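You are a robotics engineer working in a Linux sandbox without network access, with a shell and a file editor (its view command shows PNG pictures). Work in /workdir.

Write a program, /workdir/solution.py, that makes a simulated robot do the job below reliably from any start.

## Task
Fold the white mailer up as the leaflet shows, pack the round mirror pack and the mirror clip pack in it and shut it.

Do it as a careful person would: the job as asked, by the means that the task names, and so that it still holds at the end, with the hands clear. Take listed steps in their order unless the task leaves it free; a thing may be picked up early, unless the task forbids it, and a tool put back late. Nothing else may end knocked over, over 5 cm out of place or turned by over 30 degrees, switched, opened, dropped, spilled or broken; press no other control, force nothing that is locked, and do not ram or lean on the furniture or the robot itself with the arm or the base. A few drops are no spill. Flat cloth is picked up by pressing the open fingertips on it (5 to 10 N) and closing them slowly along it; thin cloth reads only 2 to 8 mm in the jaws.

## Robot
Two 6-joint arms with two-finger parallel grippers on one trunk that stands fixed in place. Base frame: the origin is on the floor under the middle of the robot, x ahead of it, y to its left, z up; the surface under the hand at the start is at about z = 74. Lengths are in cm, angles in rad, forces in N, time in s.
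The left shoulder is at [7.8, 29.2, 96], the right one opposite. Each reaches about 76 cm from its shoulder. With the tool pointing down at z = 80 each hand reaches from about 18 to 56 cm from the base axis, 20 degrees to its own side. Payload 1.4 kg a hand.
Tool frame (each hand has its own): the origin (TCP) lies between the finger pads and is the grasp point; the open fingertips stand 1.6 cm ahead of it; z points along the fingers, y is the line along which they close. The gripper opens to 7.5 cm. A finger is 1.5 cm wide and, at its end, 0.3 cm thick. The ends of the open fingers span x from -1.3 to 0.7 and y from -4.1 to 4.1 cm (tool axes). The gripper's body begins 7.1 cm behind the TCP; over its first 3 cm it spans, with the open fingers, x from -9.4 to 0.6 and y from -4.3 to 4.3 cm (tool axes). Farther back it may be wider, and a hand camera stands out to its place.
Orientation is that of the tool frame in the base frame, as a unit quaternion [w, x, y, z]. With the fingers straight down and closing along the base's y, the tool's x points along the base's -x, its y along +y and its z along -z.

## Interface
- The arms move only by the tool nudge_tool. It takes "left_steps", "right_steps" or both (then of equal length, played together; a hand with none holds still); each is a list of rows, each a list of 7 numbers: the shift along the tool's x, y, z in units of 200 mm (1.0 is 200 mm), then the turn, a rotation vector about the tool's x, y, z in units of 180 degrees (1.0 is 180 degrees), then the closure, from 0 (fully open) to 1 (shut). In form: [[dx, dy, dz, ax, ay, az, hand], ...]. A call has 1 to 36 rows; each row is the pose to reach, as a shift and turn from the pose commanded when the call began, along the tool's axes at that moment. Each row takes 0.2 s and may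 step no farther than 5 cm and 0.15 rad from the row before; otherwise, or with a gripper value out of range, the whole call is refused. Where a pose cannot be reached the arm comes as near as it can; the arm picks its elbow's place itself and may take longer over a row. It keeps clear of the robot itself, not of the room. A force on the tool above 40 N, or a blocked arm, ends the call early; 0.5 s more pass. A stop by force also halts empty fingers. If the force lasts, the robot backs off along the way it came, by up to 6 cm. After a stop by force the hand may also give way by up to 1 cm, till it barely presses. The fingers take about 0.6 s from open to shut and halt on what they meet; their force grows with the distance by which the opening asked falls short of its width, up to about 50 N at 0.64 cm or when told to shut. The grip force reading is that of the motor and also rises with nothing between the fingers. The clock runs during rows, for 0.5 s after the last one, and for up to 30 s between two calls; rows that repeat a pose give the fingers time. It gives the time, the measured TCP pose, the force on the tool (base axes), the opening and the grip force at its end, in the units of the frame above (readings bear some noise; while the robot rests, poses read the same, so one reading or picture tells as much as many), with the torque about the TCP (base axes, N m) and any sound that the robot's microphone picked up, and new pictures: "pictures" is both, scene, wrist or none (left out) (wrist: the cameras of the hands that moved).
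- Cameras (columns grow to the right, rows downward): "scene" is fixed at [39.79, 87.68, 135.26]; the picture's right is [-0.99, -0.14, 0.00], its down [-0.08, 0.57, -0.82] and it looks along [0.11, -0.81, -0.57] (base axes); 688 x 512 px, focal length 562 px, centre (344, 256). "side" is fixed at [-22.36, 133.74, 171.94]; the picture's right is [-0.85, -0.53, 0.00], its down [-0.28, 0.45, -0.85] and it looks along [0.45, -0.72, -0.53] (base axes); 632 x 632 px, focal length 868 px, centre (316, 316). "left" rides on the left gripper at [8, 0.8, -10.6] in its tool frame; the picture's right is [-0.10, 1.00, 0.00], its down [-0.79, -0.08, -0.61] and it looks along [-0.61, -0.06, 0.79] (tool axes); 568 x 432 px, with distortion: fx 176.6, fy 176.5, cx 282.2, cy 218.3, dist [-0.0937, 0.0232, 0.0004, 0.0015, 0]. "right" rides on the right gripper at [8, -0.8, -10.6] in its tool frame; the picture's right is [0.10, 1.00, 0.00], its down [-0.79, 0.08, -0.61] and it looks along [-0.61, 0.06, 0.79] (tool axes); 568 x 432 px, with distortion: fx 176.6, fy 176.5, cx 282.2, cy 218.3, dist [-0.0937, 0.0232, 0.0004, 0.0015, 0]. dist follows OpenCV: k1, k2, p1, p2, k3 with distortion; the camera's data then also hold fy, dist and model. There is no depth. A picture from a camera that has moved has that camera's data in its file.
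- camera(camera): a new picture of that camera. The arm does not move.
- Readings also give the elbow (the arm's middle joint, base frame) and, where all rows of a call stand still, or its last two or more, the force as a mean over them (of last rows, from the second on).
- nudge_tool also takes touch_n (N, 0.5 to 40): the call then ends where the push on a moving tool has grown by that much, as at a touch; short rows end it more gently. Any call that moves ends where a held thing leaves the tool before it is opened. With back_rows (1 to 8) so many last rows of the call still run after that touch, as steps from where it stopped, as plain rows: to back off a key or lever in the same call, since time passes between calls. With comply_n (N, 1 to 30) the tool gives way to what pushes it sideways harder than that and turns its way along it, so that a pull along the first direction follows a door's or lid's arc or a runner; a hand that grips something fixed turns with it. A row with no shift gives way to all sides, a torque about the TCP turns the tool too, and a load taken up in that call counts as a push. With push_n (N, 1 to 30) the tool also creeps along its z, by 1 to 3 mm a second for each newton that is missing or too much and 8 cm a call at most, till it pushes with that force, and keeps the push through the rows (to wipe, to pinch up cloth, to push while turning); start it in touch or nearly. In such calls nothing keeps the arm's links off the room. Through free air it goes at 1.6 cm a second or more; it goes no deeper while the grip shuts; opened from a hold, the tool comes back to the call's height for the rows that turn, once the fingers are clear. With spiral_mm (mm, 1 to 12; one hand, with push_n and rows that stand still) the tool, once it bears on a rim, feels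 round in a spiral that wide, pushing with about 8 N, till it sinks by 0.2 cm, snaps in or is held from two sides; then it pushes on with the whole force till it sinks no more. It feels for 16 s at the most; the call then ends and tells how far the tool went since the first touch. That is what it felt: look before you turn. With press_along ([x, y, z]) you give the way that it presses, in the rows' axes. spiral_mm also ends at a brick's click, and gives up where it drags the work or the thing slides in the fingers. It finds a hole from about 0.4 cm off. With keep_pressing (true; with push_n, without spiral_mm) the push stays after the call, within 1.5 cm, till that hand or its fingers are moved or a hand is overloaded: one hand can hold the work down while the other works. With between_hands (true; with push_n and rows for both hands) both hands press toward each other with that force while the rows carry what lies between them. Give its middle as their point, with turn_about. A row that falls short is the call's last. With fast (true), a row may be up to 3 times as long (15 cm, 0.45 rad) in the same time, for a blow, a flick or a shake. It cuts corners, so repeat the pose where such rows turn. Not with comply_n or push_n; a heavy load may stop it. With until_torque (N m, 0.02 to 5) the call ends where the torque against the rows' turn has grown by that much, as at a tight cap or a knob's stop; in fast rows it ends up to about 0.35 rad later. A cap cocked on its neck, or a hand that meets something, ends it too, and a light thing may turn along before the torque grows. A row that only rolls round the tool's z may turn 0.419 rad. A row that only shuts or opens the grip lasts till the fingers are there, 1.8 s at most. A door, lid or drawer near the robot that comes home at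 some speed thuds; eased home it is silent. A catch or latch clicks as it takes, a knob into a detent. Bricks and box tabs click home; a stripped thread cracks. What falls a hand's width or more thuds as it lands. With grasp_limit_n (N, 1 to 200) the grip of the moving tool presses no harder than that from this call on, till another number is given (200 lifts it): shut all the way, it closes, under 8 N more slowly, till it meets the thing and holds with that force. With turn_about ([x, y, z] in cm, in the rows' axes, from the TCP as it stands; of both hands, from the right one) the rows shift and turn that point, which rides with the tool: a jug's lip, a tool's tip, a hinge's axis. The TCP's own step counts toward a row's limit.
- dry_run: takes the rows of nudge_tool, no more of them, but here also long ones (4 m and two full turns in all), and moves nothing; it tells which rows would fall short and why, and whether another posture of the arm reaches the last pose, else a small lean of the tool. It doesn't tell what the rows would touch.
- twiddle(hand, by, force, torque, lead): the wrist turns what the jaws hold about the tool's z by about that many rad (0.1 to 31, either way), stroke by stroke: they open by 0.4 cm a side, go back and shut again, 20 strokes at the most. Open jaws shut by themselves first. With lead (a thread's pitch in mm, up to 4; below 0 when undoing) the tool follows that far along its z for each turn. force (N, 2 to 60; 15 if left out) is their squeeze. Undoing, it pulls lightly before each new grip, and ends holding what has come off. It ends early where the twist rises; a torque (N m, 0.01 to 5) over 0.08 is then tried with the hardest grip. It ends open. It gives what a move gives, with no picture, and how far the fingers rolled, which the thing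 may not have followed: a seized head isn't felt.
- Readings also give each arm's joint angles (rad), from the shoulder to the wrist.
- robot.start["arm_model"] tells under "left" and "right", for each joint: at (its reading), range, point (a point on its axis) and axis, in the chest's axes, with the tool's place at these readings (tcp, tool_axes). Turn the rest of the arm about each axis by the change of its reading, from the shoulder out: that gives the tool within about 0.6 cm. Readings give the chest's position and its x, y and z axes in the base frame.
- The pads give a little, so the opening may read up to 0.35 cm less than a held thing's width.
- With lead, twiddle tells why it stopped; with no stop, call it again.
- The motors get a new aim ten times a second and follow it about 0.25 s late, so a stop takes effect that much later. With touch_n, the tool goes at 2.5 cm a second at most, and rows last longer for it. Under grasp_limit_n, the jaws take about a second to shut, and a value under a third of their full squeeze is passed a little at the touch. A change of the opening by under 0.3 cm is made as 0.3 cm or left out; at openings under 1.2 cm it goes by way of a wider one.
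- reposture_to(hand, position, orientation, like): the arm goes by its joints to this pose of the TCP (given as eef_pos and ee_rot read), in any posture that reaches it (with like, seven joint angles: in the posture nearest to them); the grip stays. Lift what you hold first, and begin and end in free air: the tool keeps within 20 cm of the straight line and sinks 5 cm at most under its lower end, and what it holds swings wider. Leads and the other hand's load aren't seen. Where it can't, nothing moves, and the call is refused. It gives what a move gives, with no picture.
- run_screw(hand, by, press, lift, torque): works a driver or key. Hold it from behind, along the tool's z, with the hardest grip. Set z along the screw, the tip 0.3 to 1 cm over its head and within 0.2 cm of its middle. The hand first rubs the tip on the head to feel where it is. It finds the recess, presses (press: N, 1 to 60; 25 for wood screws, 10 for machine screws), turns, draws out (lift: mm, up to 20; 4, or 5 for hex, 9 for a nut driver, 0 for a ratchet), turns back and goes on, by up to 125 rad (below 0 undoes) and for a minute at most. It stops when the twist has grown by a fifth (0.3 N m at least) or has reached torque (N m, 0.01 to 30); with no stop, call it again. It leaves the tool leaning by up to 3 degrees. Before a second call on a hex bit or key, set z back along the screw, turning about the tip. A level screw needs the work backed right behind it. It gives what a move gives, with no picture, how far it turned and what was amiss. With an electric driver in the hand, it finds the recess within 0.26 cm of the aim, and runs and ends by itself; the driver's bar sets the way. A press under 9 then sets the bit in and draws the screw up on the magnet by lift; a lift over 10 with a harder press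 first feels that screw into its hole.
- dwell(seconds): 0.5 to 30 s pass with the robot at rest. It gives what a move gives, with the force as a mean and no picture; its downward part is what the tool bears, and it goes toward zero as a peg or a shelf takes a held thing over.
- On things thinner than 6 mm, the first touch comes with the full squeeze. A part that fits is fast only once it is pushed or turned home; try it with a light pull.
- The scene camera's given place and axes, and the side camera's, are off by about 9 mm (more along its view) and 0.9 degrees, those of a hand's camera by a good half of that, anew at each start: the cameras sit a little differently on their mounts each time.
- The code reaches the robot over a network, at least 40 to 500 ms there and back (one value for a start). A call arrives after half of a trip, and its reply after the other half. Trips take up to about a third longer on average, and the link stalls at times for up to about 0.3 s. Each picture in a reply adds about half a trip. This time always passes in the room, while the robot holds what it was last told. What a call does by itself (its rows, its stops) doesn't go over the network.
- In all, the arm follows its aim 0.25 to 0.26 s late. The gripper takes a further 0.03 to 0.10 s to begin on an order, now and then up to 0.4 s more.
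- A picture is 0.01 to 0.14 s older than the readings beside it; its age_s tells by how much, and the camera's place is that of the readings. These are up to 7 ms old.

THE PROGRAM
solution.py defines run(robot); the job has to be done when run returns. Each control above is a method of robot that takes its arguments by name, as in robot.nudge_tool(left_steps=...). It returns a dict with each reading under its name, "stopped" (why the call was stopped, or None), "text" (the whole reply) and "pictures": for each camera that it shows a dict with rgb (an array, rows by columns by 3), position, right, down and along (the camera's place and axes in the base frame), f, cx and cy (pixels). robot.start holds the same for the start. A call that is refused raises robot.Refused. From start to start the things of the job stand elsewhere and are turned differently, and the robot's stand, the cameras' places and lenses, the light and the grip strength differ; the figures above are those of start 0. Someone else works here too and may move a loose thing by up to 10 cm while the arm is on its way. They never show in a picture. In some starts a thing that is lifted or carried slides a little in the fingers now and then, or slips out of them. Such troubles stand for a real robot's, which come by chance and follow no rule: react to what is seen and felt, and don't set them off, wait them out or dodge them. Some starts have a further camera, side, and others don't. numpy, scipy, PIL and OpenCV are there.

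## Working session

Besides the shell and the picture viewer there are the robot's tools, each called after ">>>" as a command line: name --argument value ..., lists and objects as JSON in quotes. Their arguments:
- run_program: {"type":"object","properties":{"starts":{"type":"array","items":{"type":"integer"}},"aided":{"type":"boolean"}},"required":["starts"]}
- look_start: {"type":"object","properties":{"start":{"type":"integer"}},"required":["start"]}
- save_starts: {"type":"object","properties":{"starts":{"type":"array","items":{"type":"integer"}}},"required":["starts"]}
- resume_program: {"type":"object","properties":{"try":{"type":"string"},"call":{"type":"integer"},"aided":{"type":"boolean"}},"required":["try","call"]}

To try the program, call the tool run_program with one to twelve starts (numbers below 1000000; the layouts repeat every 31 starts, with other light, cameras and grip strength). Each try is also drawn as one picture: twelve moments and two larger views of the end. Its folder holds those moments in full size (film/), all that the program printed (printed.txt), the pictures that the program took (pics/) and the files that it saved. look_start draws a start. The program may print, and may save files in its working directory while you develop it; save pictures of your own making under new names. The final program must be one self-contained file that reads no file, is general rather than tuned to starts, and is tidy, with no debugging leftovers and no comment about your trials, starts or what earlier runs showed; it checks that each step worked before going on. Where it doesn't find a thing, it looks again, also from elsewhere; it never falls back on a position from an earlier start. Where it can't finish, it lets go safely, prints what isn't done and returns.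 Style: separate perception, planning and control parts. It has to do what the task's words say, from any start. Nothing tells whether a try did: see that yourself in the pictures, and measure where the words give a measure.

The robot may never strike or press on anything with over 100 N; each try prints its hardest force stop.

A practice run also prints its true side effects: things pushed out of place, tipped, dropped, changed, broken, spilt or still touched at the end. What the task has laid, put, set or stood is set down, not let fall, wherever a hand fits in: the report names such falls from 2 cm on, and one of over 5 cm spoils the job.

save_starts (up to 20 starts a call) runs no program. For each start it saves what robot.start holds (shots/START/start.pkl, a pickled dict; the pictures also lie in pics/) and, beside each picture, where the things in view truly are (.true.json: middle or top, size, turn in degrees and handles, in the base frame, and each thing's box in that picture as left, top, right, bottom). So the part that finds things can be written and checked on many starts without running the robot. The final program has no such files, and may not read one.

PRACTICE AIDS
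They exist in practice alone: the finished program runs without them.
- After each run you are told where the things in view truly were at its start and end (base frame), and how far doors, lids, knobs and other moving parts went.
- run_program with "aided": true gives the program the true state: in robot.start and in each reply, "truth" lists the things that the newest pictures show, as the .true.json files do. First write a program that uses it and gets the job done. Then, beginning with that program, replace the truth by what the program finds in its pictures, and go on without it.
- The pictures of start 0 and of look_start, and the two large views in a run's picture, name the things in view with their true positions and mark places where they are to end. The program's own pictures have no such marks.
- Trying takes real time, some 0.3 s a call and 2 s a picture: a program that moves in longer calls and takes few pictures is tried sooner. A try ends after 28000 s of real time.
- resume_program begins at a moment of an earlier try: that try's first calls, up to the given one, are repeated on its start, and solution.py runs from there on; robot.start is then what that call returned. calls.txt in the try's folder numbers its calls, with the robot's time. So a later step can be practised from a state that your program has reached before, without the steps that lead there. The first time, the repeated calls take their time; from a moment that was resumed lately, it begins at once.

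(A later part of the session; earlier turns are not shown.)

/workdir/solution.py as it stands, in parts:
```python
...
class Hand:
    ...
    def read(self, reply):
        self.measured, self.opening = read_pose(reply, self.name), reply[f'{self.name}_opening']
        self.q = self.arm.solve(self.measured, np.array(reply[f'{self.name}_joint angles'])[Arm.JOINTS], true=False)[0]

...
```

```bash
cd /workdir && echo "--- file access / debugging:"; grep -nE "open\(|pickle|imwrite|\.save\(|np\.load|truth|harness|sys\.|os\.|TODO|debug" solution.py; echo "--- prints:"; grep -n "print(" solution.py; echo "--- trial words:"; grep -niE "trial|earlier run|start [0-9]|tested|measured in|tuned|runs showed" solution.py; echo "--- comments:"; grep -nE "#" solution.py | grep -vE "# (=====|----)" | sed 's/^\([0-9]*\):.*# /\1: /' | cut -c1-130; python -m pyflakes solution.py 2>&1 | head; python - <<'E'
import ast,re
src=open('solution.py').read(); t=ast.parse(src)
names=[n.name for n in ast.walk(t) if isinstance(n,(ast.FunctionDef,ast.ClassDef))]
for n in t.body:
    if isinstance(n,ast.Assign):
        names+= [x.id for tg in n.targets for x in ast.walk(tg) if isinstance(x,ast.Name)]
print('unused:',[n for n in names if len(re.findall(r'\b'+n+r'\b',src))<2])
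E
```

```text
--- file access / debugging:
--- prints:
402:def footprint(frame, points, margin=0.0):
416:        inside = footprint(planar(0, 0, heading), points, 0.2).astype(np.uint8)
695:        return np.where((ahead & view.shows(uv) & ~footprint(blank.frame, points, 1.5))[..., None], values, np.nan)
1172:    swept = [footprint(between(a, b, u, ZERO), GRID, 6.5)
1955:            print('The mailer is folded, packed and shut.')
1957:            print(f'Gave up ({reason}). Not done: {", ".join(name for name, _ in self.stages)}.')
1985:                print(f'The {hand.name} hand could not back out: {trouble}')
1996:            print(f'Trouble with {name}: {trouble}')
--- trial words:
660:    trials = [[copy(view) for view in views] for _ in guesses]
661:    return max(((own, refine(own, guess, slack, reaches, **slacks)) for own, guess in zip(trials, guesses)),
--- comments:
29: Geometry
109: Models: the mailer, the packs, the gripper and the arm
112: height of the table; the calibration refines it
113: thickness of the board
114: floor: middle to the front and back creases
115: floor: middle to the side creases
116: height of a wall's panel
210: widest opening of the jaws
211: middle of the fingertips in the tool frame
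237: N m / rad
238: rad, where a joint rests off its aim
239: N m per cm of lever
240: Expected size of the errors: joint zeros, camera mount, arm base and sag under gravity.
323: Perception
336: outlines before the ground nearer than this x are not relied on
349: Wood is much warmer in colour than white card, in light and in shadow alike.
449: card before the table, a cut that faces us, card before card
647: the narrow wall top shares the inner wall's bend
649: the lid keeps its slope
790: Planning
791:#
792: Routes are lists of waypoints in the mailer's frame. They are laid out for the left hand at
793: work, with the right one helping; the control part mirrors them for the other side.
806: cm a row
807: spread over at least so many rows
878: in the robot's frame
1000: from this angle on, a fingertip fits between the table and the wall's edge
1074: The angle of the outer wall and the bend between it and the inner wall; the fingertip's x and its distance from the
1075: inner wall's crease; the tilt and pitch of the hand, its opening, and its push inward and downward.
1084: Only a push close to the wall's narrow top breaks that crease in; farther out, the inner crease alone gives way.
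1346: Control
1367: how far the robot's command may be from this one
1368: the way each joint last moved
1487: Card that slides off open jaws is reported like a dropped load, and does no harm.
1618: The outer finger sticks on the table unless the hand draws it a little toward the edge.
1851: The job
1854: A step's skill gets the hands (w), the mailer as its side sees it (m) and the number of earlier tries (n).
1855: Its outcome gives the angles at which the creases are expected to come to rest.
1944: where each pack was last seen
1945: the sides whose tabs have clicked home
2178: A click between two calls goes unheard: a wall that stays shut through a second press is fast, too.
python3.13: No module named pyflakes
unused: ['__getitem__']
```

>>> run_program --starts '[149,150,151,152,153,156,157,158,159,160,161]'

```text
start 149: the program ran to its end; ended at 1450 s after 420 calls; force stops 0; side effects: none; picture: runs/144_start149/film.png
truly, at the start (base frame, cm): white mailer middle [32.0, 9.0, 74.1], turned -85.0 degrees; round mirror pack middle [39.7, 43.2, 75.0], turned 153.0 degrees; white mailer inside top [32.4, 9.0, 74.3], turned -85.0 degrees; mirror clip pack middle [39.3, -32.6, 75.0], turned 46.0 degrees; white mailer left inner wall middle [30.2, 30.4, 74.1], turned to 0.0 degrees (shut 90.0, open 0.0); checked cloth middle [59.3, 57.5, 76.1], its own corners [[70.7, 59.9, 74.1], [63.0, 49.9, 74.1], [55.0, 56.3, 77.1], [57.7, 70.7, 74.1]], 27% lying open; white mailer left wall top middle [30.5, 26.8, 74.1], turned to 0.0 degrees (shut 90.0, open 0.0); white mailer right inner wall middle [33.8, -12.4, 74.1], turned to 0.0 degrees (shut 90.0, open 0.0); white mailer left outer wall middle [30.8, 23.1, 74.1], turned to 0.0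 degrees (shut 90.0, open 0.0); white mailer left front ear middle [21.0, 21.6, 74.1], turned to -0.0 degrees (shut 90.0, open 0.0); white mailer left back ear middle [40.7, 23.3, 74.1], turned to 0.0 degrees (shut 90.0, open 0.0); white mailer right wall top middle [33.5, -8.8, 74.1], turned to 0.0 degrees (shut 90.0, open 0.0)
truly, at the end (base frame, cm): white mailer middle [38.4, -3.7, 74.1], turned -2.0 degrees; round mirror pack middle [33.8, -3.1, 75.3], turned -180.0 degrees; mirror clip pack middle [41.6, -3.6, 75.3], turned 175.0 degrees; white mailer front wall middle [38.1, -10.4, 77.5], turned to 89.2 degrees (shut 90.0, open 0.0); white mailer tuck flap middle [38.1, -10.1, 77.4], turned to 88.7 degrees (shut 90.0, open 0.0); white mailer back wall middle [38.7, 2.9, 77.5], turned to 91.1 degrees (shut 90.0, open 0.0); white mailer left front ear middle [27.7, -6.9, 77.4], turned to 89.6 degrees (shut 90.0, open 0.0); white mailer left back ear middle [28.0, 0.4, 77.3], turned to 89.6 degrees (shut 90.0, open 0.0); white mailer left wall top middle [27.9, -3.2, 80.9], turned to 88.6 degrees (shut 90.0, open 0.0); white mailer lid middle [38.4, -3.6, 80.6], turned to 90.9 degrees (shut 90.0, open 0.0); white mailer left lid wing middle [29.2, -3.3, 78.2], turned to 102.2 degrees (shut 90.0, open 0.0); white mailer left inner wall middle [28.3, -3.2, 77.6], turned to 90.8 degrees (shut 90.0, open 0.0); white mailer left outer wall middle [27.5, -3.2, 77.5], turned to 89.6 degrees (shut 90.0, open 0.0); white mailer right front ear middle [48.7, -7.8, 77.4], turned to 89.6 degrees (shut 90.0, open 0.0); white mailer right wall top middle [48.9, -4.1, 80.8], turned to 90.8 degrees (shut 90.0, open 0.0); white mailer right lid wing middle [47.6, -4.1, 78.1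], turned to 101.2 degrees (shut 90.0, open 0.0)
truly, parts that move: white mailer left inner wall turns from 90 (shut) to 0 (open) degrees: 0 at the start, -0.1 to 110.6 on the way, 90.8 at the end; white mailer left wall top turns from 90 (shut) to 0 (open) degrees: 0 at the start, -1.1 to 99.4 on the way, 88.6 at the end; white mailer right inner wall turns from 90 (shut) to 0 (open) degrees: 0 at the start, -0.1 to 107.4 on the way, 88.6 at the end; white mailer left outer wall turns from 90 (shut) to 0 (open) degrees: 0 at the start, -0.1 to 90.6 on the way, 89.6 at the end; white mailer left front ear turns from 90 (shut) to 0 (open) degrees: -0 at the start, -68.7 to 139.4 on the way, 89.6 at the end; white mailer left back ear turns from 90 (shut) to 0 (open) degrees: 0 at the start, -73.5 to 142.3 on the way, 89.6 at the end; white mailer right wall top turns from 90 (shut) to 0 (open) degrees: 0 at the start, -1.1 to 99.6 on the way, 90.8 at the end; white mailer left lid wing turns from 90 (shut) to 0 (open) degrees: 0 at the start, 0 to 171.4 on the way, 102.2 at the end
The mailer is folded, packed and shut.

start 150: the program ran to its end; ended at 1677 s after 482 calls; force stops 1, the hardest at 40 N; side effects: none; picture: runs/144_start150/film.png
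truly, at the start (base frame, cm): white mailer middle [36.6, 9.2, 74.1], turned -52.0 degrees; round mirror pack middle [43.1, 43.9, 75.0], turned -156.0 degrees; white mailer inside top [36.9, 9.5, 74.3], turned -52.0 degrees; mirror clip pack middle [45.4, -21.9, 75.0], turned -104.0 degrees; white mailer right front ear middle [37.2, -7.5, 74.1], turned to -0.0 degrees (shut 90.0, open 0.0); white mailer front wall middle [28.7, 3.1, 74.1], turned to 0.0 degrees (shut 90.0, open 0.0); white mailer right outer wall middle [45.3, -1.9, 74.1], turned to 0.0 degrees (shut 90.0, open 0.0); white mailer right wall top middle [47.6, -4.8, 74.1], turned to 0.0 degrees (shut 90.0, open 0.0); white mailer right inner wall middle [49.9, -7.7, 74.1], turned to 0.0 degrees (shut 90.0, open 0.0); white mailer right back ear middle [52.7, 4.7, 74.1], turned to 0.0 degrees (shut 90.0, open 0.0); white mailer left front ear middle [20.5, 13.7, 74.1], turned to -0.0 degrees (shut 90.0, open 0.0); white mailer back wall middle [44.4, 15.4, 74.1], turned to -0.0 degrees (shut 90.0, open 0.0); white mailer left inner wall middle [23.3, 26.1, 74.1], turned to 0.0 degrees (shut 90.0, open 0.0); white mailer left outer wall middle [27.8, 20.4, 74.1], turned to 0.0 degrees (shut 90.0, open 0.0); white mailer left wall top middle [25.5, 23.3, 74.1], turned to 0.0 degrees (shut 90.0, open 0.0); white mailer left back ear middle [36.0, 25.9, 74.1], turned to 0.0 degrees (shut 90.0, open 0.0)
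truly, at the end (base frame, cm): white mailer middle [39.7, -4.0, 74.1], turned -3.0 degrees; round mirror pack middle [34.9, -3.5, 75.3], turned 179.0 degrees; white mailer inside top [39.8, -3.6, 74.3], turned -3.0 degrees; mirror clip pack middle [43.1, -3.9, 75.3], turned -5.0 degrees; white mailer front wall middle [39.5, -10.7, 77.5], turned to 89.2 degrees (shut 90.0, open 0.0); white mailer tuck flap middle [39.5, -10.4, 77.4], turned to 88.7 degrees (shut 90.0, open 0.0); white mailer back wall middle [40.0, 2.6, 77.5], turned to 91.1 degrees (shut 90.0, open 0.0); white mailer left front ear middle [29.1, -7.2, 77.4], turned to 89.6 degrees (shut 90.0, open 0.0); white mailer left wall top middle [29.2, -3.5, 80.9], turned to 88.3 degrees (shut 90.0, open 0.0); white mailer left back ear middle [29.4, 0.1, 77.3], turned to 89.6 degrees (shut 90.0, open 0.0); white mailer lid middle [39.7, -3.9, 80.6], turned to 90.9 degrees (shut 90.0, open 0.0); white mailer left lid wing middle [30.6, -3.6, 78.2], turned to 103.0 degrees (shut 90.0, open 0.0); white mailer left inner wall middle [29.6, -3.5, 77.6], turned to 91.1 degrees (shut 90.0, open 0.0); white mailer left outer wall middle [28.9, -3.5, 77.5], turned to 89.6 degrees (shut 90.0, open 0.0); white mailer right front ear middle [50.1, -8.1, 77.4], turned to 89.6 degrees (shut 90.0, open 0.0); white mailer right wall top middle [50.3, -4.4, 80.9], turned to 89.5 degrees (shut 90.0, open 0.0)
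truly, parts that move: white mailer right front ear turns from 90 (shut) to 0 (open) degrees: -0 at the start, -69.2 to 135.8 on the way, 89.6 at the end; white mailer front wall turns from 90 (shut) to 0 (open) degrees: 0 at the start, 0 to 158.3 on the way, 89.2 at the end; white mailer right outer wall turns from 90 (shut) to 0 (open) degrees: 0 at the start, -0.1 to 90.4 on the way, 89.6 at the end; white mailer right wall top turns from 90 (shut) to 0 (open) degrees: 0 at the start, -1.3 to 99.5 on the way, 89.5 at the end; white mailer right inner wall turns from 90 (shut) to 0 (open) degrees: 0 at the start, -0.1 to 107.2 on the way, 89.9 at the end; white mailer right back ear turns from 90 (shut) to 0 (open) degrees: 0 at the start, -71.3 to 140.3 on the way, 89.6 at the end; white mailer left front ear turns from 90 (shut) to 0 (open) degrees: -0 at the start, -69.2 to 139.6 on the way, 89.6 at the end; white mailer back wall turns from 90 (shut) to 0 (open) degrees: -0 at the start, -0.1 to 159 on the way, 91.1 at the end
Trouble with lifting the front wall: stopped in row 2 (left hand): the force on the tool passed its limit at 40 N (the readings are from after the stop)
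The mailer is folded, packed and shut.

start 151: the program ran to its end; ended at 1499 s after 435 calls; force stops 0; side effects: none; picture: runs/144_start151/film.png
truly, at the start (base frame, cm): white mailer middle [32.8, -4.0, 74.1], turned -124.0 degrees; round mirror pack middle [42.7, 32.3, 75.0], turned 158.0 degrees; white mailer inside top [33.1, -4.2, 74.3], turned -124.0 degrees; mirror clip pack middle [36.9, -39.9, 75.0], turned -147.0 degrees; white mailer right outer wall middle [24.8, -15.7, 74.1], turned to 0.0 degrees (shut 90.0, open 0.0); white mailer right back ear middle [33.4, -20.7, 74.1], turned to 0.0 degrees (shut 90.0, open 0.0); white mailer right wall top middle [22.7, -18.8, 74.1], turned to 0.0 degrees (shut 90.0, open 0.0); white mailer right inner wall middle [20.7, -21.8, 74.1], turned to 0.0 degrees (shut 90.0, open 0.0); white mailer back wall middle [41.1, -9.6, 74.1], turned to -0.0 degrees (shut 90.0, open 0.0); checked cloth middle [59.3, 47.5, 76.1], its own corners [[70.7, 49.9, 74.1], [63.0, 39.9, 74.1], [55.0, 46.3, 77.1], [57.7, 60.7, 74.1]], 27% lying open; white mailer right front ear middle [17.1, -9.6, 74.1], turned to -0.0 degrees (shut 90.0, open 0.0); white mailer right lid wing middle [42.4, -25.4, 74.1], turned to 0.0 degrees (shut 90.0, open 0.0); white mailer front wall middle [24.6, 1.6, 74.1], turned to 0.0 degrees (shut 90.0, open 0.0); white mailer lid middle [49.2, -15.2, 74.1], turned to 0.0 degrees (shut 90.0, open 0.0); white mailer left back ear middle [48.6, 1.6, 74.1], turned to 0.0 degrees (shut 90.0, open 0.0); white mailer left outer wall middle [40.8, 7.7, 74.1], turned to 0.0 degrees (shut 90.0, open 0.0)
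truly, at the end (base frame, cm): white mailer middle [40.5, -3.2, 74.1], turned -3.0 degrees; round mirror pack middle [36.1, -2.7, 75.3], turned 178.0 degrees; white mailer inside top [40.6, -2.8, 74.3], turned -3.0 degrees; mirror clip pack middle [43.6, -3.3, 75.3], turned -6.0 degrees; white mailer front wall middle [40.2, -9.9, 77.5], turned to 89.3 degrees (shut 90.0, open 0.0); white mailer tuck flap middle [40.2, -9.6, 77.4], turned to 88.7 degrees (shut 90.0, open 0.0); white mailer back wall middle [40.9, 3.3, 77.5], turned to 91.1 degrees (shut 90.0, open 0.0); white mailer left front ear middle [29.8, -6.3, 77.4], turned to 89.6 degrees (shut 90.0, open 0.0); white mailer left back ear middle [30.2, 0.9, 77.3], turned to 89.6 degrees (shut 90.0, open 0.0); white mailer left wall top middle [30.0, -2.7, 80.9], turned to 88.8 degrees (shut 90.0, open 0.0); white mailer lid middle [40.5, -3.2, 80.6], turned to 90.9 degrees (shut 90.0, open 0.0); white mailer left lid wing middle [31.3, -2.7, 78.1], turned to 100.2 degrees (shut 90.0, open 0.0); white mailer left inner wall middle [30.4, -2.7, 77.6], turned to 90.5 degrees (shut 90.0, open 0.0); white mailer left outer wall middle [29.7, -2.6, 77.5], turned to 89.6 degrees (shut 90.0, open 0.0); white mailer right front ear middle [50.8, -7.5, 77.4], turned to 89.6 degrees (shut 90.0, open 0.0); white mailer right wall top middle [51.0, -3.8, 80.9], turned to 90.4 degrees (shut 90.0, open 0.0)
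truly, parts that move: white mailer right outer wall turns from 90 (shut) to 0 (open) degrees: 0 at the start, -0.1 to 90.4 on the way, 89.6 at the end; white mailer right back ear turns from 90 (shut) to 0 (open) degrees: 0 at the start, -70.7 to 140.9 on the way, 89.6 at the end; white mailer right wall top turns from 90 (shut) to 0 (open) degrees: 0 at the start, -1.4 to 99.6 on the way, 90.4 at the end; white mailer right inner wall turns from 90 (shut) to 0 (open) degrees: 0 at the start, -0.1 to 108 on the way, 89 at the end; white mailer back wall turns from 90 (shut) to 0 (open) degrees: -0 at the start, -0.1 to 158.8 on the way, 91.1 at the end; white mailer right front ear turns from 90 (shut) to 0 (open) degrees: -0 at the start, -69.8 to 138.2 on the way, 89.6 at the end; white mailer right lid wing turns from 90 (shut) to 0 (open) degrees: 0 at the start, -4.1 to 171.3 on the way, 102.2 at the end; white mailer front wall turns from 90 (shut) to 0 (open) degrees: 0 at the start, 0 to 158.5 on the way, 89.3 at the end
The mailer is folded, packed and shut.

start 152: the program ran to its end; ended at 1350 s after 421 calls; force stops 0; side effects: none; picture: runs/144_start152/film.png
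truly, at the start (base frame, cm): white mailer middle [36.5, 19.2, 74.1], turned -97.0 degrees; round mirror pack middle [37.8, 52.7, 75.0], turned -144.0 degrees; white mailer inside top [36.9, 19.2, 74.3], turned -97.0 degrees; mirror clip pack middle [37.1, -16.4, 75.0], turned -98.0 degrees; white mailer right front ear middle [25.1, 7.0, 74.1], turned to -0.0 degrees (shut 90.0, open 0.0); white mailer right wall top middle [34.4, 1.5, 74.1], turned to 0.0 degrees (shut 90.0, open 0.0); white mailer right outer wall middle [34.9, 5.1, 74.1], turned to 0.0 degrees (shut 90.0, open 0.0); white mailer right inner wall middle [34.0, -2.1, 74.1], turned to 0.0 degrees (shut 90.0, open 0.0); white mailer right back ear middle [44.7, 4.7, 74.1], turned to 0.0 degrees (shut 90.0, open 0.0); white mailer front wall middle [26.6, 20.4, 74.1], turned to 0.0 degrees (shut 90.0, open 0.0); white mailer back wall middle [46.4, 18.1, 74.1], turned to -0.0 degrees (shut 90.0, open 0.0); white mailer right lid wing middle [54.9, 4.8, 74.1], turned to 0.0 degrees (shut 90.0, open 0.0); white mailer left front ear middle [28.2, 33.8, 74.1], turned to -0.0 degrees (shut 90.0, open 0.0); white mailer left inner wall middle [39.0, 40.6, 74.1], turned to 0.0 degrees (shut 90.0, open 0.0); white mailer left wall top middle [38.6, 37.0, 74.1], turned to 0.0 degrees (shut 90.0, open 0.0); white mailer lid middle [56.2, 16.9, 74.1], turned to 0.0 degrees (shut 90.0, open 0.0)
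truly, at the end (base frame, cm): white mailer middle [39.6, -2.9, 74.1], turned -1.0 degrees; round mirror pack middle [34.8, -2.4, 75.3], turned -180.0 degrees; white mailer inside top [39.6, -2.5, 74.3], turned -1.0 degrees; white mailer front wall middle [39.4, -9.6, 77.5], turned to 89.2 degrees (shut 90.0, open 0.0); white mailer tuck flap middle [39.5, -9.3, 77.4], turned to 88.7 degrees (shut 90.0, open 0.0); white mailer back wall middle [39.7, 3.7, 77.5], turned to 91.1 degrees (shut 90.0, open 0.0); white mailer left front ear middle [29.0, -6.4, 77.4], turned to 89.6 degrees (shut 90.0, open 0.0); white mailer left wall top middle [29.1, -2.7, 80.9], turned to 90.2 degrees (shut 90.0, open 0.0); white mailer left back ear middle [29.1, 0.9, 77.3], turned to 89.6 degrees (shut 90.0, open 0.0); white mailer lid middle [39.6, -2.9, 80.6], turned to 90.9 degrees (shut 90.0, open 0.0); white mailer left lid wing middle [30.3, -2.8, 78.1], turned to 98.5 degrees (shut 90.0, open 0.0); white mailer left inner wall middle [29.4, -2.7, 77.5], turned to 89.1 degrees (shut 90.0, open 0.0); white mailer left outer wall middle [28.7, -2.7, 77.5], turned to 89.6 degrees (shut 90.0, open 0.0); white mailer right wall top middle [50.1, -3.1, 80.8], turned to 90.6 degrees (shut 90.0, open 0.0); white mailer right lid wing middle [48.9, -3.1, 78.1], turned to 97.6 degrees (shut 90.0, open 0.0); white mailer right back ear middle [50.2, 0.4, 77.3], turned to 89.6 degrees (shut 90.0, open 0.0)
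truly, parts that move: white mailer right front ear turns from 90 (shut) to 0 (open) degrees: -0 at the start, -64.6 to 134.7 on the way, 89.6 at the end; white mailer right wall top turns from 90 (shut) to 0 (open) degrees: 0 at the start, -1.3 to 99.6 on the way, 90.6 at the end; white mailer right outer wall turns from 90 (shut) to 0 (open) degrees: 0 at the start, -0.1 to 90.4 on the way, 89.6 at the end; white mailer right inner wall turns from 90 (shut) to 0 (open) degrees: 0 at the start, -0.1 to 107.8 on the way, 88.8 at the end; white mailer right back ear turns from 90 (shut) to 0 (open) degrees: 0 at the start, -71.4 to 142.6 on the way, 89.6 at the end; white mailer front wall turns from 90 (shut) to 0 (open) degrees: 0 at the start, 0 to 156.9 on the way, 89.2 at the end; white mailer back wall turns from 90 (shut) to 0 (open) degrees: -0 at the start, -0.2 to 159 on the way, 91.1 at the end; white mailer right lid wing turns from 90 (shut) to 0 (open) degrees: 0 at the start, -3.9 to 165.8 on the way, 97.6 at the end
The mailer is folded, packed and shut.

start 153: the program ran to its end; ended at 1397 s after 446 calls; force stops 0; side effects: none; picture: runs/144_start153/film.png
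truly, at the start (base frame, cm): white mailer middle [42.8, 12.0, 74.1], turned -104.0 degrees; round mirror pack middle [51.4, 42.0, 75.0], turned -107.0 degrees; white mailer inside top [43.1, 11.9, 74.3], turned -104.0 degrees; mirror clip pack middle [47.1, -28.0, 75.0], turned 125.0 degrees; white mailer left front ear middle [36.4, 27.4, 74.1], turned to -0.0 degrees (shut 90.0, open 0.0); white mailer left inner wall middle [47.9, 32.9, 74.1], turned to 0.0 degrees (shut 90.0, open 0.0); white mailer right inner wall middle [37.6, -8.9, 74.1], turned to 0.0 degrees (shut 90.0, open 0.0); white mailer left wall top middle [47.0, 29.4, 74.1], turned to 0.0 degrees (shut 90.0, open 0.0); white mailer right wall top middle [38.5, -5.4, 74.1], turned to 0.0 degrees (shut 90.0, open 0.0); white mailer left outer wall middle [46.1, 25.8, 74.1], turned to 0.0 degrees (shut 90.0, open 0.0)
truly, at the end (base frame, cm): white mailer middle [37.9, -4.3, 74.1], turned -3.0 degrees; round mirror pack middle [33.4, -3.2, 75.3], turned 177.0 degrees; white mailer inside top [37.9, -3.9, 74.3], turned -3.0 degrees; mirror clip pack middle [40.8, -4.0, 75.3], turned -4.0 degrees; white mailer front wall middle [37.5, -10.9, 77.5], turned to 89.3 degrees (shut 90.0, open 0.0); white mailer tuck flap middle [37.5, -10.6, 77.4], turned to 88.7 degrees (shut 90.0, open 0.0); white mailer back wall middle [38.3, 2.3, 77.5], turned to 91.1 degrees (shut 90.0, open 0.0); white mailer left back ear middle [27.6, -0.1, 77.3], turned to 89.6 degrees (shut 90.0, open 0.0); white mailer left front ear middle [27.2, -7.3, 77.4], turned to 89.6 degrees (shut 90.0, open 0.0); white mailer left wall top middle [27.4, -3.6, 80.8], turned to 90.8 degrees (shut 90.0, open 0.0); white mailer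 lid middle [37.9, -4.2, 80.6], turned to 91.0 degrees (shut 90.0, open 0.0); white mailer left lid wing middle [28.7, -3.7, 78.1], turned to 100.3 degrees (shut 90.0, open 0.0); white mailer left inner wall middle [27.8, -3.7, 77.5], turned to 88.6 degrees (shut 90.0, open 0.0); white mailer left outer wall middle [27.1, -3.6, 77.5], turned to 89.6 degrees (shut 90.0, open 0.0); white mailer right front ear middle [48.2, -8.6, 77.4], turned to 89.6 degrees (shut 90.0, open 0.0); white mailer right wall top middle [48.4, -4.9, 80.8], turned to 91.6 degrees (shut 90.0, open 0.0)
truly, parts that move: white mailer left front ear turns from 90 (shut) to 0 (open) degrees: -0 at the start, -71.3 to 141 on the way, 89.6 at the end; white mailer left inner wall turns from 90 (shut) to 0 (open) degrees: 0 at the start, -0.1 to 108.5 on the way, 88.6 at the end; white mailer right inner wall turns from 90 (shut) to 0 (open) degrees: 0 at the start, -0.1 to 108.4 on the way, 87.8 at the end; white mailer left wall top turns from 90 (shut) to 0 (open) degrees: 0 at the start, 0 to 99.4 on the way, 90.8 at the end; white mailer right wall top turns from 90 (shut) to 0 (open) degrees: 0 at the start, -1.1 to 99.6 on the way, 91.6 at the end; white mailer left outer wall turns from 90 (shut) to 0 (open) degrees: 0 at the start, -0.1 to 91 on the way, 89.6 at the end; white mailer front wall turns from 90 (shut) to 0 (open) degrees: 0 at the start, 0 to 159 on the way, 89.3 at the end; white mailer left back ear turns from 90 (shut) to 0 (open) degrees: 0 at the start, -72.7 to 141.9 on the way, 89.6 at the end
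The mailer is folded, packed and shut.

start 156: the program ran to its end; ended at 1462 s after 465 calls; force stops 1, the hardest at 40 N; side effects: none; picture: runs/144_start156/film.png
truly, at the start (base frame, cm): white mailer middle [41.9, 0.4, 74.1], turned -102.0 degrees; round mirror pack middle [47.3, 37.3, 75.0], turned 138.0 degrees; white mailer inside top [42.3, 0.3, 74.3], turned -102.0 degrees; mirror clip pack middle [47.7, -33.3, 75.0], turned -54.0 degrees; white mailer right front ear middle [29.4, -10.8, 74.1], turned to -0.0 degrees (shut 90.0, open 0.0); white mailer left front ear middle [35.0, 15.6, 74.1], turned to -0.0 degrees (shut 90.0, open 0.0); white mailer right outer wall middle [38.9, -13.5, 74.1], turned to 0.0 degrees (shut 90.0, open 0.0); white mailer right wall top middle [38.1, -17.1, 74.1], turned to 0.0 degrees (shut 90.0, open 0.0); white mailer front wall middle [32.1, 2.4, 74.1], turned to 0.0 degrees (shut 90.0, open 0.0); white mailer right inner wall middle [37.4, -20.7, 74.1], turned to 0.0 degrees (shut 90.0, open 0.0); white mailer left outer wall middle [44.8, 14.3, 74.1], turned to 0.0 degrees (shut 90.0, open 0.0); white mailer left wall top middle [45.6, 17.9, 74.1], turned to 0.0 degrees (shut 90.0, open 0.0); white mailer left inner wall middle [46.3, 21.4, 74.1], turned to 0.0 degrees (shut 90.0, open 0.0); white mailer right back ear middle [48.7, -14.9, 74.1], turned to 0.0 degrees (shut 90.0, open 0.0); white mailer back wall middle [51.7, -1.7, 74.1], turned to -0.0 degrees (shut 90.0, open 0.0); white mailer left back ear middle [54.3, 11.5, 74.1], turned to 0.0 degrees (shut 90.0, open 0.0)
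truly, at the end (base frame, cm): white mailer middle [39.1, -3.0, 74.1], turned -1.0 degrees; round mirror pack middle [34.8, -2.4, 75.3], turned -180.0 degrees; white mailer inside top [39.1, -2.6, 74.3], turned -1.0 degrees; mirror clip pack middle [42.3, -2.8, 75.3], turned 178.0 degrees; white mailer back wall middle [39.2, 3.6, 77.5], turned to 90.5 degrees (shut 90.0, open 0.0); white mailer front wall middle [39.0, -9.7, 77.5], turned to 89.4 degrees (shut 90.0, open 0.0); white mailer tuck flap middle [39.0, -9.4, 77.4], turned to 88.1 degrees (shut 90.0, open 0.0); white mailer left back ear middle [28.7, 0.8, 77.3], turned to 89.6 degrees (shut 90.0, open 0.0); white mailer left front ear middle [28.5, -6.5, 77.4], turned to 89.6 degrees (shut 90.0, open 0.0); white mailer left wall top middle [28.6, -2.8, 80.9], turned to 89.8 degrees (shut 90.0, open 0.0); white mailer lid middle [39.1, -2.9, 80.6], turned to 91.5 degrees (shut 90.0, open 0.0); white mailer left lid wing middle [29.9, -2.8, 78.1], turned to 100.6 degrees (shut 90.0, open 0.0); white mailer left inner wall middle [29.0, -2.9, 77.6], turned to 89.6 degrees (shut 90.0, open 0.0); white mailer left outer wall middle [28.3, -2.8, 77.5], turned to 89.6 degrees (shut 90.0, open 0.0); white mailer right back ear middle [49.7, 0.5, 77.3], turned to 89.6 degrees (shut 90.0, open 0.0); white mailer right front ear middle [49.6, -6.8, 77.4], turned to 89.6 degrees (shut 90.0, open 0.0)
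truly, parts that move: white mailer right front ear turns from 90 (shut) to 0 (open) degrees: -0 at the start, -69.6 to 137.4 on the way, 89.6 at the end; white mailer left front ear turns from 90 (shut) to 0 (open) degrees: -0 at the start, -69.6 to 139.7 on the way, 89.6 at the end; white mailer right outer wall turns from 90 (shut) to 0 (open) degrees: 0 at the start, -0.1 to 90.4 on the way, 89.6 at the end; white mailer right wall top turns from 90 (shut) to 0 (open) degrees: 0 at the start, -1.3 to 99.6 on the way, 91 at the end; white mailer front wall turns from 90 (shut) to 0 (open) degrees: 0 at the start, 0 to 158.5 on the way, 89.4 at the end; white mailer right inner wall turns from 90 (shut) to 0 (open) degrees: 0 at the start, -0.1 to 108.5 on the way, 88.4 at the end; white mailer left outer wall turns from 90 (shut) to 0 (open) degrees: 0 at the start, -0.1 to 90.4 on the way, 89.6 at the end; white mailer left wall top turns from 90 (shut) to 0 (open) degrees: 0 at the start, -0.8 to 99.3 on the way, 89.8 at the end
Trouble with moving the round mirror pack aside: the round mirror pack is not in the jaws, which are 0.0 cm apart
Trouble with creasing the left wing: stopped in row 1 (right hand): the force on the tool passed its limit at 40 N (the readings are from after the stop)
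The mailer is folded, packed and shut.

start 157: the program ran to its end; ended at 1527 s after 444 calls; force stops 1, the hardest at 40 N; side effects: none; picture: runs/144_start157/film.png
truly, at the start (base frame, cm): white mailer middle [34.0, -1.9, 74.1], turned -103.0 degrees; round mirror pack middle [38.1, 43.7, 75.0], turned -75.0 degrees; white mailer inside top [34.4, -2.0, 74.3], turned -103.0 degrees; mirror clip pack middle [40.7, -31.4, 75.0], turned -66.0 degrees; white mailer left inner wall middle [38.9, 19.1, 74.1], turned to 0.0 degrees (shut 90.0, open 0.0); white mailer left wall top middle [38.0, 15.6, 74.1], turned to 0.0 degrees (shut 90.0, open 0.0); white mailer left outer wall middle [37.2, 12.0, 74.1], turned to 0.0 degrees (shut 90.0, open 0.0); white mailer left front ear middle [27.4, 13.5, 74.1], turned to -0.0 degrees (shut 90.0, open 0.0); white mailer left back ear middle [46.7, 9.1, 74.1], turned to 0.0 degrees (shut 90.0, open 0.0); white mailer right outer wall middle [30.9, -15.7, 74.1], turned to 0.0 degrees (shut 90.0, open 0.0); white mailer right wall top middle [30.0, -19.3, 74.1], turned to 0.0 degrees (shut 90.0, open 0.0); white mailer right inner wall middle [29.2, -22.9, 74.1], turned to 0.0 degrees (shut 90.0, open 0.0); white mailer right front ear middle [21.4, -12.8, 74.1], turned to -0.0 degrees (shut 90.0, open 0.0); white mailer right back ear middle [40.6, -17.2, 74.1], turned to 0.0 degrees (shut 90.0, open 0.0); white mailer front wall middle [24.3, 0.4, 74.1], turned to 0.0 degrees (shut 90.0, open 0.0); white mailer back wall middle [43.8, -4.1, 74.1], turned to -0.0 degrees (shut 90.0, open 0.0)
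truly, at the end (base frame, cm): white mailer middle [39.2, -3.7, 74.1], turned -2.0 degrees; round mirror pack middle [34.8, -3.3, 75.3], turned -91.0 degrees; white mailer inside top [39.2, -3.3, 74.3], turned -2.0 degrees; mirror clip pack middle [42.3, -3.8, 75.3], turned 175.0 degrees; white mailer front wall middle [39.0, -10.4, 77.5], turned to 89.2 degrees (shut 90.0, open 0.0); white mailer tuck flap middle [39.0, -10.1, 77.4], turned to 88.7 degrees (shut 90.0, open 0.0); white mailer back wall middle [39.4, 2.9, 77.5], turned to 91.1 degrees (shut 90.0, open 0.0); white mailer left front ear middle [28.6, -7.1, 77.4], turned to 89.6 degrees (shut 90.0, open 0.0); white mailer left back ear middle [28.8, 0.2, 77.3], turned to 89.6 degrees (shut 90.0, open 0.0); white mailer left wall top middle [28.7, -3.4, 80.9], turned to 88.7 degrees (shut 90.0, open 0.0); white mailer lid middle [39.2, -3.7, 80.6], turned to 90.9 degrees (shut 90.0, open 0.0); white mailer left lid wing middle [29.9, -3.5, 78.1], turned to 98.7 degrees (shut 90.0, open 0.0); white mailer left inner wall middle [29.1, -3.4, 77.6], turned to 90.7 degrees (shut 90.0, open 0.0); white mailer left outer wall middle [28.3, -3.4, 77.5], turned to 89.6 degrees (shut 90.0, open 0.0); white mailer right front ear middle [49.6, -7.7, 77.4], turned to 89.6 degrees (shut 90.0, open 0.0); white mailer right wall top middle [49.7, -4.0, 80.9], turned to 89.0 degrees (shut 90.0, open 0.0)
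truly, parts that move: white mailer left inner wall turns from 90 (shut) to 0 (open) degrees: 0 at the start, -0.1 to 109.2 on the way, 90.7 at the end; white mailer left wall top turns from 90 (shut) to 0 (open) degrees: 0 at the start, -1.2 to 99.3 on the way, 88.7 at the end; white mailer left outer wall turns from 90 (shut) to 0 (open) degrees: 0 at the start, -0.1 to 90.4 on the way, 89.6 at the end; white mailer left front ear turns from 90 (shut) to 0 (open) degrees: -0 at the start, -70.3 to 139.9 on the way, 89.6 at the end; white mailer left back ear turns from 90 (shut) to 0 (open) degrees: 0 at the start, -71.1 to 143.7 on the way, 89.6 at the end; white mailer right outer wall turns from 90 (shut) to 0 (open) degrees: 0 at the start, -0.1 to 90.4 on the way, 89.6 at the end; white mailer right wall top turns from 90 (shut) to 0 (open) degrees: 0 at the start, -1.3 to 99.6 on the way, 89 at the end; white mailer right inner wall turns from 90 (shut) to 0 (open) degrees: 0 at the start, -0.1 to 98.2 on the way, 90.3 at the end
Trouble with creasing the left wing: stopped in row 1 (right hand): the force on the tool passed its limit at 40 N (the readings are from after the stop)
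The mailer is folded, packed and shut.

start 158: the program ran to its end; ended at 1448 s after 457 calls; force stops 1, the hardest at 40 N; side effects: none; picture: runs/144_start158/film.png
truly, at the start (base frame, cm): white mailer middle [37.6, -4.8, 74.1], turned -117.0 degrees; round mirror pack middle [43.2, 30.7, 75.0], turned 60.0 degrees; white mailer inside top [37.9, -5.0, 74.3], turned -117.0 degrees; mirror clip pack middle [45.1, -34.8, 75.0], turned -5.0 degrees; white mailer right outer wall middle [31.2, -17.5, 74.1], turned to 0.0 degrees (shut 90.0, open 0.0); white mailer right wall top middle [29.5, -20.8, 74.1], turned to 0.0 degrees (shut 90.0, open 0.0); white mailer right front ear middle [22.7, -12.5, 74.1], turned to -0.0 degrees (shut 90.0, open 0.0); white mailer front wall middle [28.7, -0.4, 74.1], turned to 0.0 degrees (shut 90.0, open 0.0); white mailer right inner wall middle [27.9, -24.1, 74.1], turned to 0.0 degrees (shut 90.0, open 0.0); white mailer left front ear middle [34.8, 11.6, 74.1], turned to -0.0 degrees (shut 90.0, open 0.0); white mailer right back ear middle [40.3, -21.3, 74.1], turned to 0.0 degrees (shut 90.0, open 0.0); white mailer back wall middle [46.5, -9.4, 74.1], turned to -0.0 degrees (shut 90.0, open 0.0); white mailer left outer wall middle [44.0, 7.8, 74.1], turned to 0.0 degrees (shut 90.0, open 0.0); white mailer left wall top middle [45.6, 11.1, 74.1], turned to 0.0 degrees (shut 90.0, open 0.0); white mailer right lid wing middle [49.9, -24.8, 74.1], turned to 0.0 degrees (shut 90.0, open 0.0); white mailer left inner wall middle [47.3, 14.4, 74.1], turned to 0.0 degrees (shut 90.0, open 0.0)
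truly, at the end (base frame, cm): white mailer middle [39.6, -3.4, 74.1], turned -1.0 degrees; round mirror pack middle [34.9, -2.8, 75.3], turned 90.0 degrees; white mailer inside top [39.6, -3.0, 74.3], turned -1.0 degrees; mirror clip pack middle [42.9, -3.3, 75.3], turned 179.0 degrees; white mailer front wall middle [39.5, -10.1, 77.5], turned to 89.2 degrees (shut 90.0, open 0.0); white mailer tuck flap middle [39.5, -9.8, 77.4], turned to 88.7 degrees (shut 90.0, open 0.0); white mailer back wall middle [39.8, 3.2, 77.5], turned to 91.1 degrees (shut 90.0, open 0.0); white mailer left front ear middle [29.0, -6.8, 77.4], turned to 89.6 degrees (shut 90.0, open 0.0); white mailer left wall top middle [29.1, -3.1, 80.9], turned to 90.1 degrees (shut 90.0, open 0.0); white mailer left back ear middle [29.2, 0.5, 77.3], turned to 89.6 degrees (shut 90.0, open 0.0); white mailer lid middle [39.6, -3.3, 80.6], turned to 90.9 degrees (shut 90.0, open 0.0); white mailer left lid wing middle [30.4, -3.1, 78.1], turned to 99.5 degrees (shut 90.0, open 0.0); white mailer left inner wall middle [29.5, -3.1, 77.5], turned to 89.3 degrees (shut 90.0, open 0.0); white mailer left outer wall middle [28.8, -3.1, 77.5], turned to 89.6 degrees (shut 90.0, open 0.0); white mailer right front ear middle [50.1, -7.3, 77.4], turned to 89.6 degrees (shut 90.0, open 0.0); white mailer right wall top middle [50.2, -3.6, 80.9], turned to 89.8 degrees (shut 90.0, open 0.0)
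truly, parts that move: white mailer right outer wall turns from 90 (shut) to 0 (open) degrees: 0 at the start, -0.2 to 90.4 on the way, 89.6 at the end; white mailer right wall top turns from 90 (shut) to 0 (open) degrees: 0 at the start, -1.4 to 99.6 on the way, 89.8 at the end; white mailer right front ear turns from 90 (shut) to 0 (open) degrees: -0 at the start, -70.6 to 138.3 on the way, 89.6 at the end; white mailer front wall turns from 90 (shut) to 0 (open) degrees: 0 at the start, 0 to 158.8 on the way, 89.2 at the end; white mailer right inner wall turns from 90 (shut) to 0 (open) degrees: 0 at the start, -0.2 to 106.9 on the way, 89.6 at the end; white mailer left front ear turns from 90 (shut) to 0 (open) degrees: -0 at the start, -70.6 to 139.8 on the way, 89.6 at the end; white mailer right back ear turns from 90 (shut) to 0 (open) degrees: 0 at the start, -71.8 to 139.3 on the way, 89.6 at the end; white mailer back wall turns from 90 (shut) to 0 (open) degrees: -0 at the start, -0.2 to 159.2 on the way, 91.1 at the end
Trouble with creasing the left wing: stopped in row 1 (right hand): the force on the tool passed its limit at 40 N (the readings are from after the stop)
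The mailer is folded, packed and shut.

start 159: the program ran to its end; ended at 1609 s after 483 calls; force stops 1, the hardest at 40 N; side effects: none; picture: runs/144_start159/film.png
truly, at the start (base frame, cm): white mailer middle [39.0, 10.8, 74.1], turned -62.0 degrees; round mirror pack middle [41.4, 41.2, 75.0], turned -85.0 degrees; white mailer inside top [39.3, 11.0, 74.3], turned -62.0 degrees; mirror clip pack middle [44.1, -23.5, 75.0], turned -42.0 degrees; white mailer left outer wall middle [32.2, 23.3, 74.1], turned to 0.0 degrees (shut 90.0, open 0.0); white mailer left wall top middle [30.5, 26.6, 74.1], turned to 0.0 degrees (shut 90.0, open 0.0); white mailer left inner wall middle [28.7, 29.8, 74.1], turned to 0.0 degrees (shut 90.0, open 0.0); white mailer left front ear middle [23.9, 18.0, 74.1], turned to -0.0 degrees (shut 90.0, open 0.0); white mailer left back ear middle [41.2, 27.4, 74.1], turned to 0.0 degrees (shut 90.0, open 0.0); white mailer front wall middle [30.2, 6.1, 74.1], turned to 0.0 degrees (shut 90.0, open 0.0); white mailer back wall middle [47.8, 15.6, 74.1], turned to -0.0 degrees (shut 90.0, open 0.0); white mailer left lid wing middle [50.7, 31.1, 74.1], turned to 0.0 degrees (shut 90.0, open 0.0); white mailer lid middle [56.4, 20.3, 74.1], turned to 0.0 degrees (shut 90.0, open 0.0); white mailer right outer wall middle [45.7, -1.7, 74.1], turned to 0.0 degrees (shut 90.0, open 0.0); white mailer right front ear middle [36.7, -5.7, 74.1], turned to -0.0 degrees (shut 90.0, open 0.0); white mailer right back ear middle [54.0, 3.6, 74.1], turned to 0.0 degrees (shut 90.0, open 0.0)
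truly, at the end (base frame, cm): white mailer middle [37.5, -3.8, 74.1], turned 0.0 degrees; round mirror pack middle [33.1, -3.6, 75.3], turned -88.0 degrees; white mailer inside top [37.5, -3.4, 74.3], turned 0.0 degrees; mirror clip pack middle [40.6, -3.4, 75.3], turned 180.0 degrees; white mailer front wall middle [37.5, -10.5, 77.5], turned to 89.3 degrees (shut 90.0, open 0.0); white mailer tuck flap middle [37.5, -10.2, 77.4], turned to 88.7 degrees (shut 90.0, open 0.0); white mailer back wall middle [37.5, 2.8, 77.5], turned to 91.1 degrees (shut 90.0, open 0.0); white mailer left front ear middle [27.0, -7.5, 77.4], turned to 89.6 degrees (shut 90.0, open 0.0); white mailer left wall top middle [26.9, -3.8, 80.9], turned to 88.8 degrees (shut 90.0, open 0.0); white mailer left back ear middle [26.9, -0.2, 77.3], turned to 89.6 degrees (shut 90.0, open 0.0); white mailer lid middle [37.5, -3.8, 80.6], turned to 91.0 degrees (shut 90.0, open 0.0); white mailer left lid wing middle [28.3, -3.8, 78.2], turned to 102.2 degrees (shut 90.0, open 0.0); white mailer left inner wall middle [27.3, -3.8, 77.6], turned to 90.6 degrees (shut 90.0, open 0.0); white mailer left outer wall middle [26.6, -3.8, 77.5], turned to 89.6 degrees (shut 90.0, open 0.0); white mailer right front ear middle [48.0, -7.5, 77.4], turned to 89.6 degrees (shut 90.0, open 0.0); white mailer right wall top middle [48.0, -3.8, 80.8], turned to 91.6 degrees (shut 90.0, open 0.0)
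truly, parts that move: white mailer left outer wall turns from 90 (shut) to 0 (open) degrees: 0 at the start, -0.1 to 90.5 on the way, 89.6 at the end; white mailer left wall top turns from 90 (shut) to 0 (open) degrees: 0 at the start, -0.9 to 97 on the way, 88.8 at the end; white mailer left inner wall turns from 90 (shut) to 0 (open) degrees: 0 at the start, 0 to 107.1 on the way, 90.6 at the end; white mailer left front ear turns from 90 (shut) to 0 (open) degrees: -0 at the start, -71.1 to 142.1 on the way, 89.6 at the end; white mailer left back ear turns from 90 (shut) to 0 (open) degrees: 0 at the start, -74.9 to 140.1 on the way, 89.6 at the end; white mailer front wall turns from 90 (shut) to 0 (open) degrees: 0 at the start, 0 to 158.9 on the way, 89.3 at the end; white mailer back wall turns from 90 (shut) to 0 (open) degrees: -0 at the start, -0.1 to 160.2 on the way, 91.1 at the end; white mailer left lid wing turns from 90 (shut) to 0 (open) degrees: 0 at the start, 0 to 171.3 on the way, 102.2 at the end
Trouble with lifting the left wall: stopped in row 1 (left hand): the force on the tool passed its limit at 40 N (the readings are from after the stop)
The mailer is folded, packed and shut.

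start 160: the program ran to its end; ended at 1518 s after 434 calls; force stops 0; side effects: none; picture: runs/144_start160/film.png
truly, at the start (base frame, cm): white mailer middle [32.1, -0.8, 74.1], turned -106.0 degrees; round mirror pack middle [43.4, 37.7, 75.0], turned -84.0 degrees; white mailer inside top [32.5, -0.9, 74.3], turned -106.0 degrees; mirror clip pack middle [39.8, -31.7, 75.0], turned -160.0 degrees; white mailer left front ear middle [26.3, 14.9, 74.1], turned to -0.0 degrees (shut 90.0, open 0.0); white mailer left outer wall middle [36.0, 12.8, 74.1], turned to 0.0 degrees (shut 90.0, open 0.0); white mailer left wall top middle [37.0, 16.4, 74.1], turned to 0.0 degrees (shut 90.0, open 0.0); white mailer left inner wall middle [38.0, 19.9, 74.1], turned to 0.0 degrees (shut 90.0, open 0.0); white mailer front wall middle [22.5, 1.9, 74.1], turned to 0.0 degrees (shut 90.0, open 0.0); white mailer left back ear middle [45.3, 9.4, 74.1], turned to 0.0 degrees (shut 90.0, open 0.0); white mailer back wall middle [41.7, -3.6, 74.1], turned to -0.0 degrees (shut 90.0, open 0.0); white mailer right inner wall middle [26.1, -21.5, 74.1], turned to 0.0 degrees (shut 90.0, open 0.0); white mailer left lid wing middle [54.6, 5.4, 74.1], turned to 0.0 degrees (shut 90.0, open 0.0); white mailer right wall top middle [27.1, -18.0, 74.1], turned to 0.0 degrees (shut 90.0, open 0.0); white mailer right front ear middle [18.9, -11.1, 74.1], turned to -0.0 degrees (shut 90.0, open 0.0); white mailer right outer wall middle [28.2, -14.5, 74.1], turned to 0.0 degrees (shut 90.0, open 0.0)
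truly, at the end (base frame, cm): white mailer middle [39.8, -2.9, 74.1], turned -1.0 degrees; round mirror pack middle [35.1, -2.6, 75.3], turned -88.0 degrees; white mailer inside top [39.8, -2.5, 74.3], turned -1.0 degrees; mirror clip pack middle [42.9, -2.6, 75.3], turned -1.0 degrees; white mailer front wall middle [39.7, -9.6, 77.5], turned to 89.2 degrees (shut 90.0, open 0.0); white mailer tuck flap middle [39.7, -9.3, 77.4], turned to 88.7 degrees (shut 90.0, open 0.0); white mailer back wall middle [39.8, 3.7, 77.5], turned to 91.1 degrees (shut 90.0, open 0.0); white mailer left front ear middle [29.2, -6.5, 77.4], turned to 89.6 degrees (shut 90.0, open 0.0); white mailer left back ear middle [29.3, 0.8, 77.3], turned to 89.6 degrees (shut 90.0, open 0.0); white mailer left wall top middle [29.2, -2.8, 80.9], turned to 89.8 degrees (shut 90.0, open 0.0); white mailer lid middle [39.8, -2.9, 80.6], turned to 90.9 degrees (shut 90.0, open 0.0); white mailer left lid wing middle [30.6, -2.8, 78.2], turned to 102.3 degrees (shut 90.0, open 0.0); white mailer left inner wall middle [29.6, -2.8, 77.6], turned to 89.6 degrees (shut 90.0, open 0.0); white mailer left outer wall middle [28.9, -2.8, 77.5], turned to 89.6 degrees (shut 90.0, open 0.0); white mailer right wall top middle [50.3, -3.0, 80.9], turned to 89.6 degrees (shut 90.0, open 0.0); white mailer right lid wing middle [49.0, -3.0, 78.1], turned to 101.1 degrees (shut 90.0, open 0.0)
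truly, parts that move: white mailer left front ear turns from 90 (shut) to 0 (open) degrees: -0 at the start, -70.9 to 140.3 on the way, 89.6 at the end; white mailer left outer wall turns from 90 (shut) to 0 (open) degrees: 0 at the start, -0.1 to 90.4 on the way, 89.6 at the end; white mailer left wall top turns from 90 (shut) to 0 (open) degrees: 0 at the start, -0.9 to 99.3 on the way, 89.8 at the end; white mailer left inner wall turns from 90 (shut) to 0 (open) degrees: 0 at the start, -0.1 to 108.6 on the way, 89.6 at the end; white mailer front wall turns from 90 (shut) to 0 (open) degrees: 0 at the start, 0 to 158.9 on the way, 89.2 at the end; white mailer left back ear turns from 90 (shut) to 0 (open) degrees: 0 at the start, -72.5 to 142.3 on the way, 89.6 at the end; white mailer back wall turns from 90 (shut) to 0 (open) degrees: -0 at the start, -0.2 to 159.4 on the way, 91.1 at the end; white mailer right inner wall turns from 90 (shut) to 0 (open) degrees: 0 at the start, -0.1 to 108.2 on the way, 89.8 at the end
The mailer is folded, packed and shut.

start 161: the program ran to its end; ended at 1418 s after 437 calls; force stops 0; side effects: none; picture: runs/144_start161/film.png
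truly, at the start (base frame, cm): white mailer middle [31.8, 13.8, 74.1], turned -119.0 degrees; round mirror pack middle [37.6, 53.0, 75.0], turned -82.0 degrees; white mailer inside top [32.2, 13.6, 74.3], turned -119.0 degrees; mirror clip pack middle [31.4, -22.1, 75.0], turned 116.0 degrees; white mailer left front ear middle [29.7, 30.4, 74.1], turned to -0.0 degrees (shut 90.0, open 0.0); white mailer right outer wall middle [24.9, 1.3, 74.1], turned to 0.0 degrees (shut 90.0, open 0.0); white mailer right wall top middle [23.2, -1.9, 74.1], turned to 0.0 degrees (shut 90.0, open 0.0); white mailer right back ear middle [33.9, -2.8, 74.1], turned to 0.0 degrees (shut 90.0, open 0.0); white mailer right inner wall middle [21.4, -5.1, 74.1], turned to 0.0 degrees (shut 90.0, open 0.0); white mailer front wall middle [23.1, 18.6, 74.1], turned to 0.0 degrees (shut 90.0, open 0.0); white mailer left outer wall middle [38.7, 26.2, 74.1], turned to 0.0 degrees (shut 90.0, open 0.0); white mailer right front ear middle [16.6, 6.7, 74.1], turned to -0.0 degrees (shut 90.0, open 0.0); white mailer left wall top middle [40.5, 29.4, 74.1], turned to 0.0 degrees (shut 90.0, open 0.0); white mailer left inner wall middle [42.2, 32.6, 74.1], turned to 0.0 degrees (shut 90.0, open 0.0); white mailer back wall middle [40.6, 8.9, 74.1], turned to -0.0 degrees (shut 90.0, open 0.0); white mailer right lid wing middle [43.4, -6.6, 74.1], turned to 0.0 degrees (shut 90.0, open 0.0)
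truly, at the end (base frame, cm): white mailer middle [38.3, -3.5, 74.1], turned -1.0 degrees; round mirror pack middle [33.6, -3.0, 75.3], turned -89.0 degrees; mirror clip pack middle [41.7, -3.5, 75.3], turned 177.0 degrees; white mailer front wall middle [38.2, -10.2, 77.5], turned to 89.3 degrees (shut 90.0, open 0.0); white mailer tuck flap middle [38.2, -9.9, 77.4], turned to 88.7 degrees (shut 90.0, open 0.0); white mailer back wall middle [38.4, 3.1, 77.5], turned to 91.1 degrees (shut 90.0, open 0.0); white mailer left front ear middle [27.8, -7.0, 77.4], turned to 89.6 degrees (shut 90.0, open 0.0); white mailer left back ear middle [27.9, 0.3, 77.3], turned to 89.6 degrees (shut 90.0, open 0.0); white mailer left wall top middle [27.8, -3.3, 80.9], turned to 88.8 degrees (shut 90.0, open 0.0); white mailer lid middle [38.3, -3.5, 80.6], turned to 91.0 degrees (shut 90.0, open 0.0); white mailer left lid wing middle [29.2, -3.3, 78.2], turned to 102.0 degrees (shut 90.0, open 0.0); white mailer left inner wall middle [28.2, -3.3, 77.6], turned to 90.6 degrees (shut 90.0, open 0.0); white mailer left outer wall middle [27.5, -3.3, 77.5], turned to 89.6 degrees (shut 90.0, open 0.0); white mailer right wall top middle [48.9, -3.7, 80.9], turned to 89.6 degrees (shut 90.0, open 0.0); white mailer right back ear middle [48.9, -0.1, 77.3], turned to 89.6 degrees (shut 90.0, open 0.0); white mailer right inner wall middle [48.5, -3.7, 77.6], turned to 89.8 degrees (shut 90.0, open 0.0)
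truly, parts that move: white mailer left front ear turns from 90 (shut) to 0 (open) degrees: -0 at the start, -61.8 to 139.9 on the way, 89.6 at the end; white mailer right outer wall turns from 90 (shut) to 0 (open) degrees: 0 at the start, -0.1 to 90.4 on the way, 89.6 at the end; white mailer right wall top turns from 90 (shut) to 0 (open) degrees: 0 at the start, -1 to 99.6 on the way, 89.6 at the end; white mailer right back ear turns from 90 (shut) to 0 (open) degrees: 0 at the start, -72.7 to 142.8 on the way, 89.6 at the end; white mailer right inner wall turns from 90 (shut) to 0 (open) degrees: 0 at the start, -0.1 to 106.9 on the way, 89.8 at the end; white mailer front wall turns from 90 (shut) to 0 (open) degrees: 0 at the start, 0 to 156 on the way, 89.3 at the end; white mailer left outer wall turns from 90 (shut) to 0 (open) degrees: 0 at the start, -0.1 to 90.6 on the way, 89.6 at the end; white mailer right front ear turns from 90 (shut) to 0 (open) degrees: -0 at the start, -61.8 to 139.6 on the way, 89.6 at the end
The mailer is folded, packed and shut.
```

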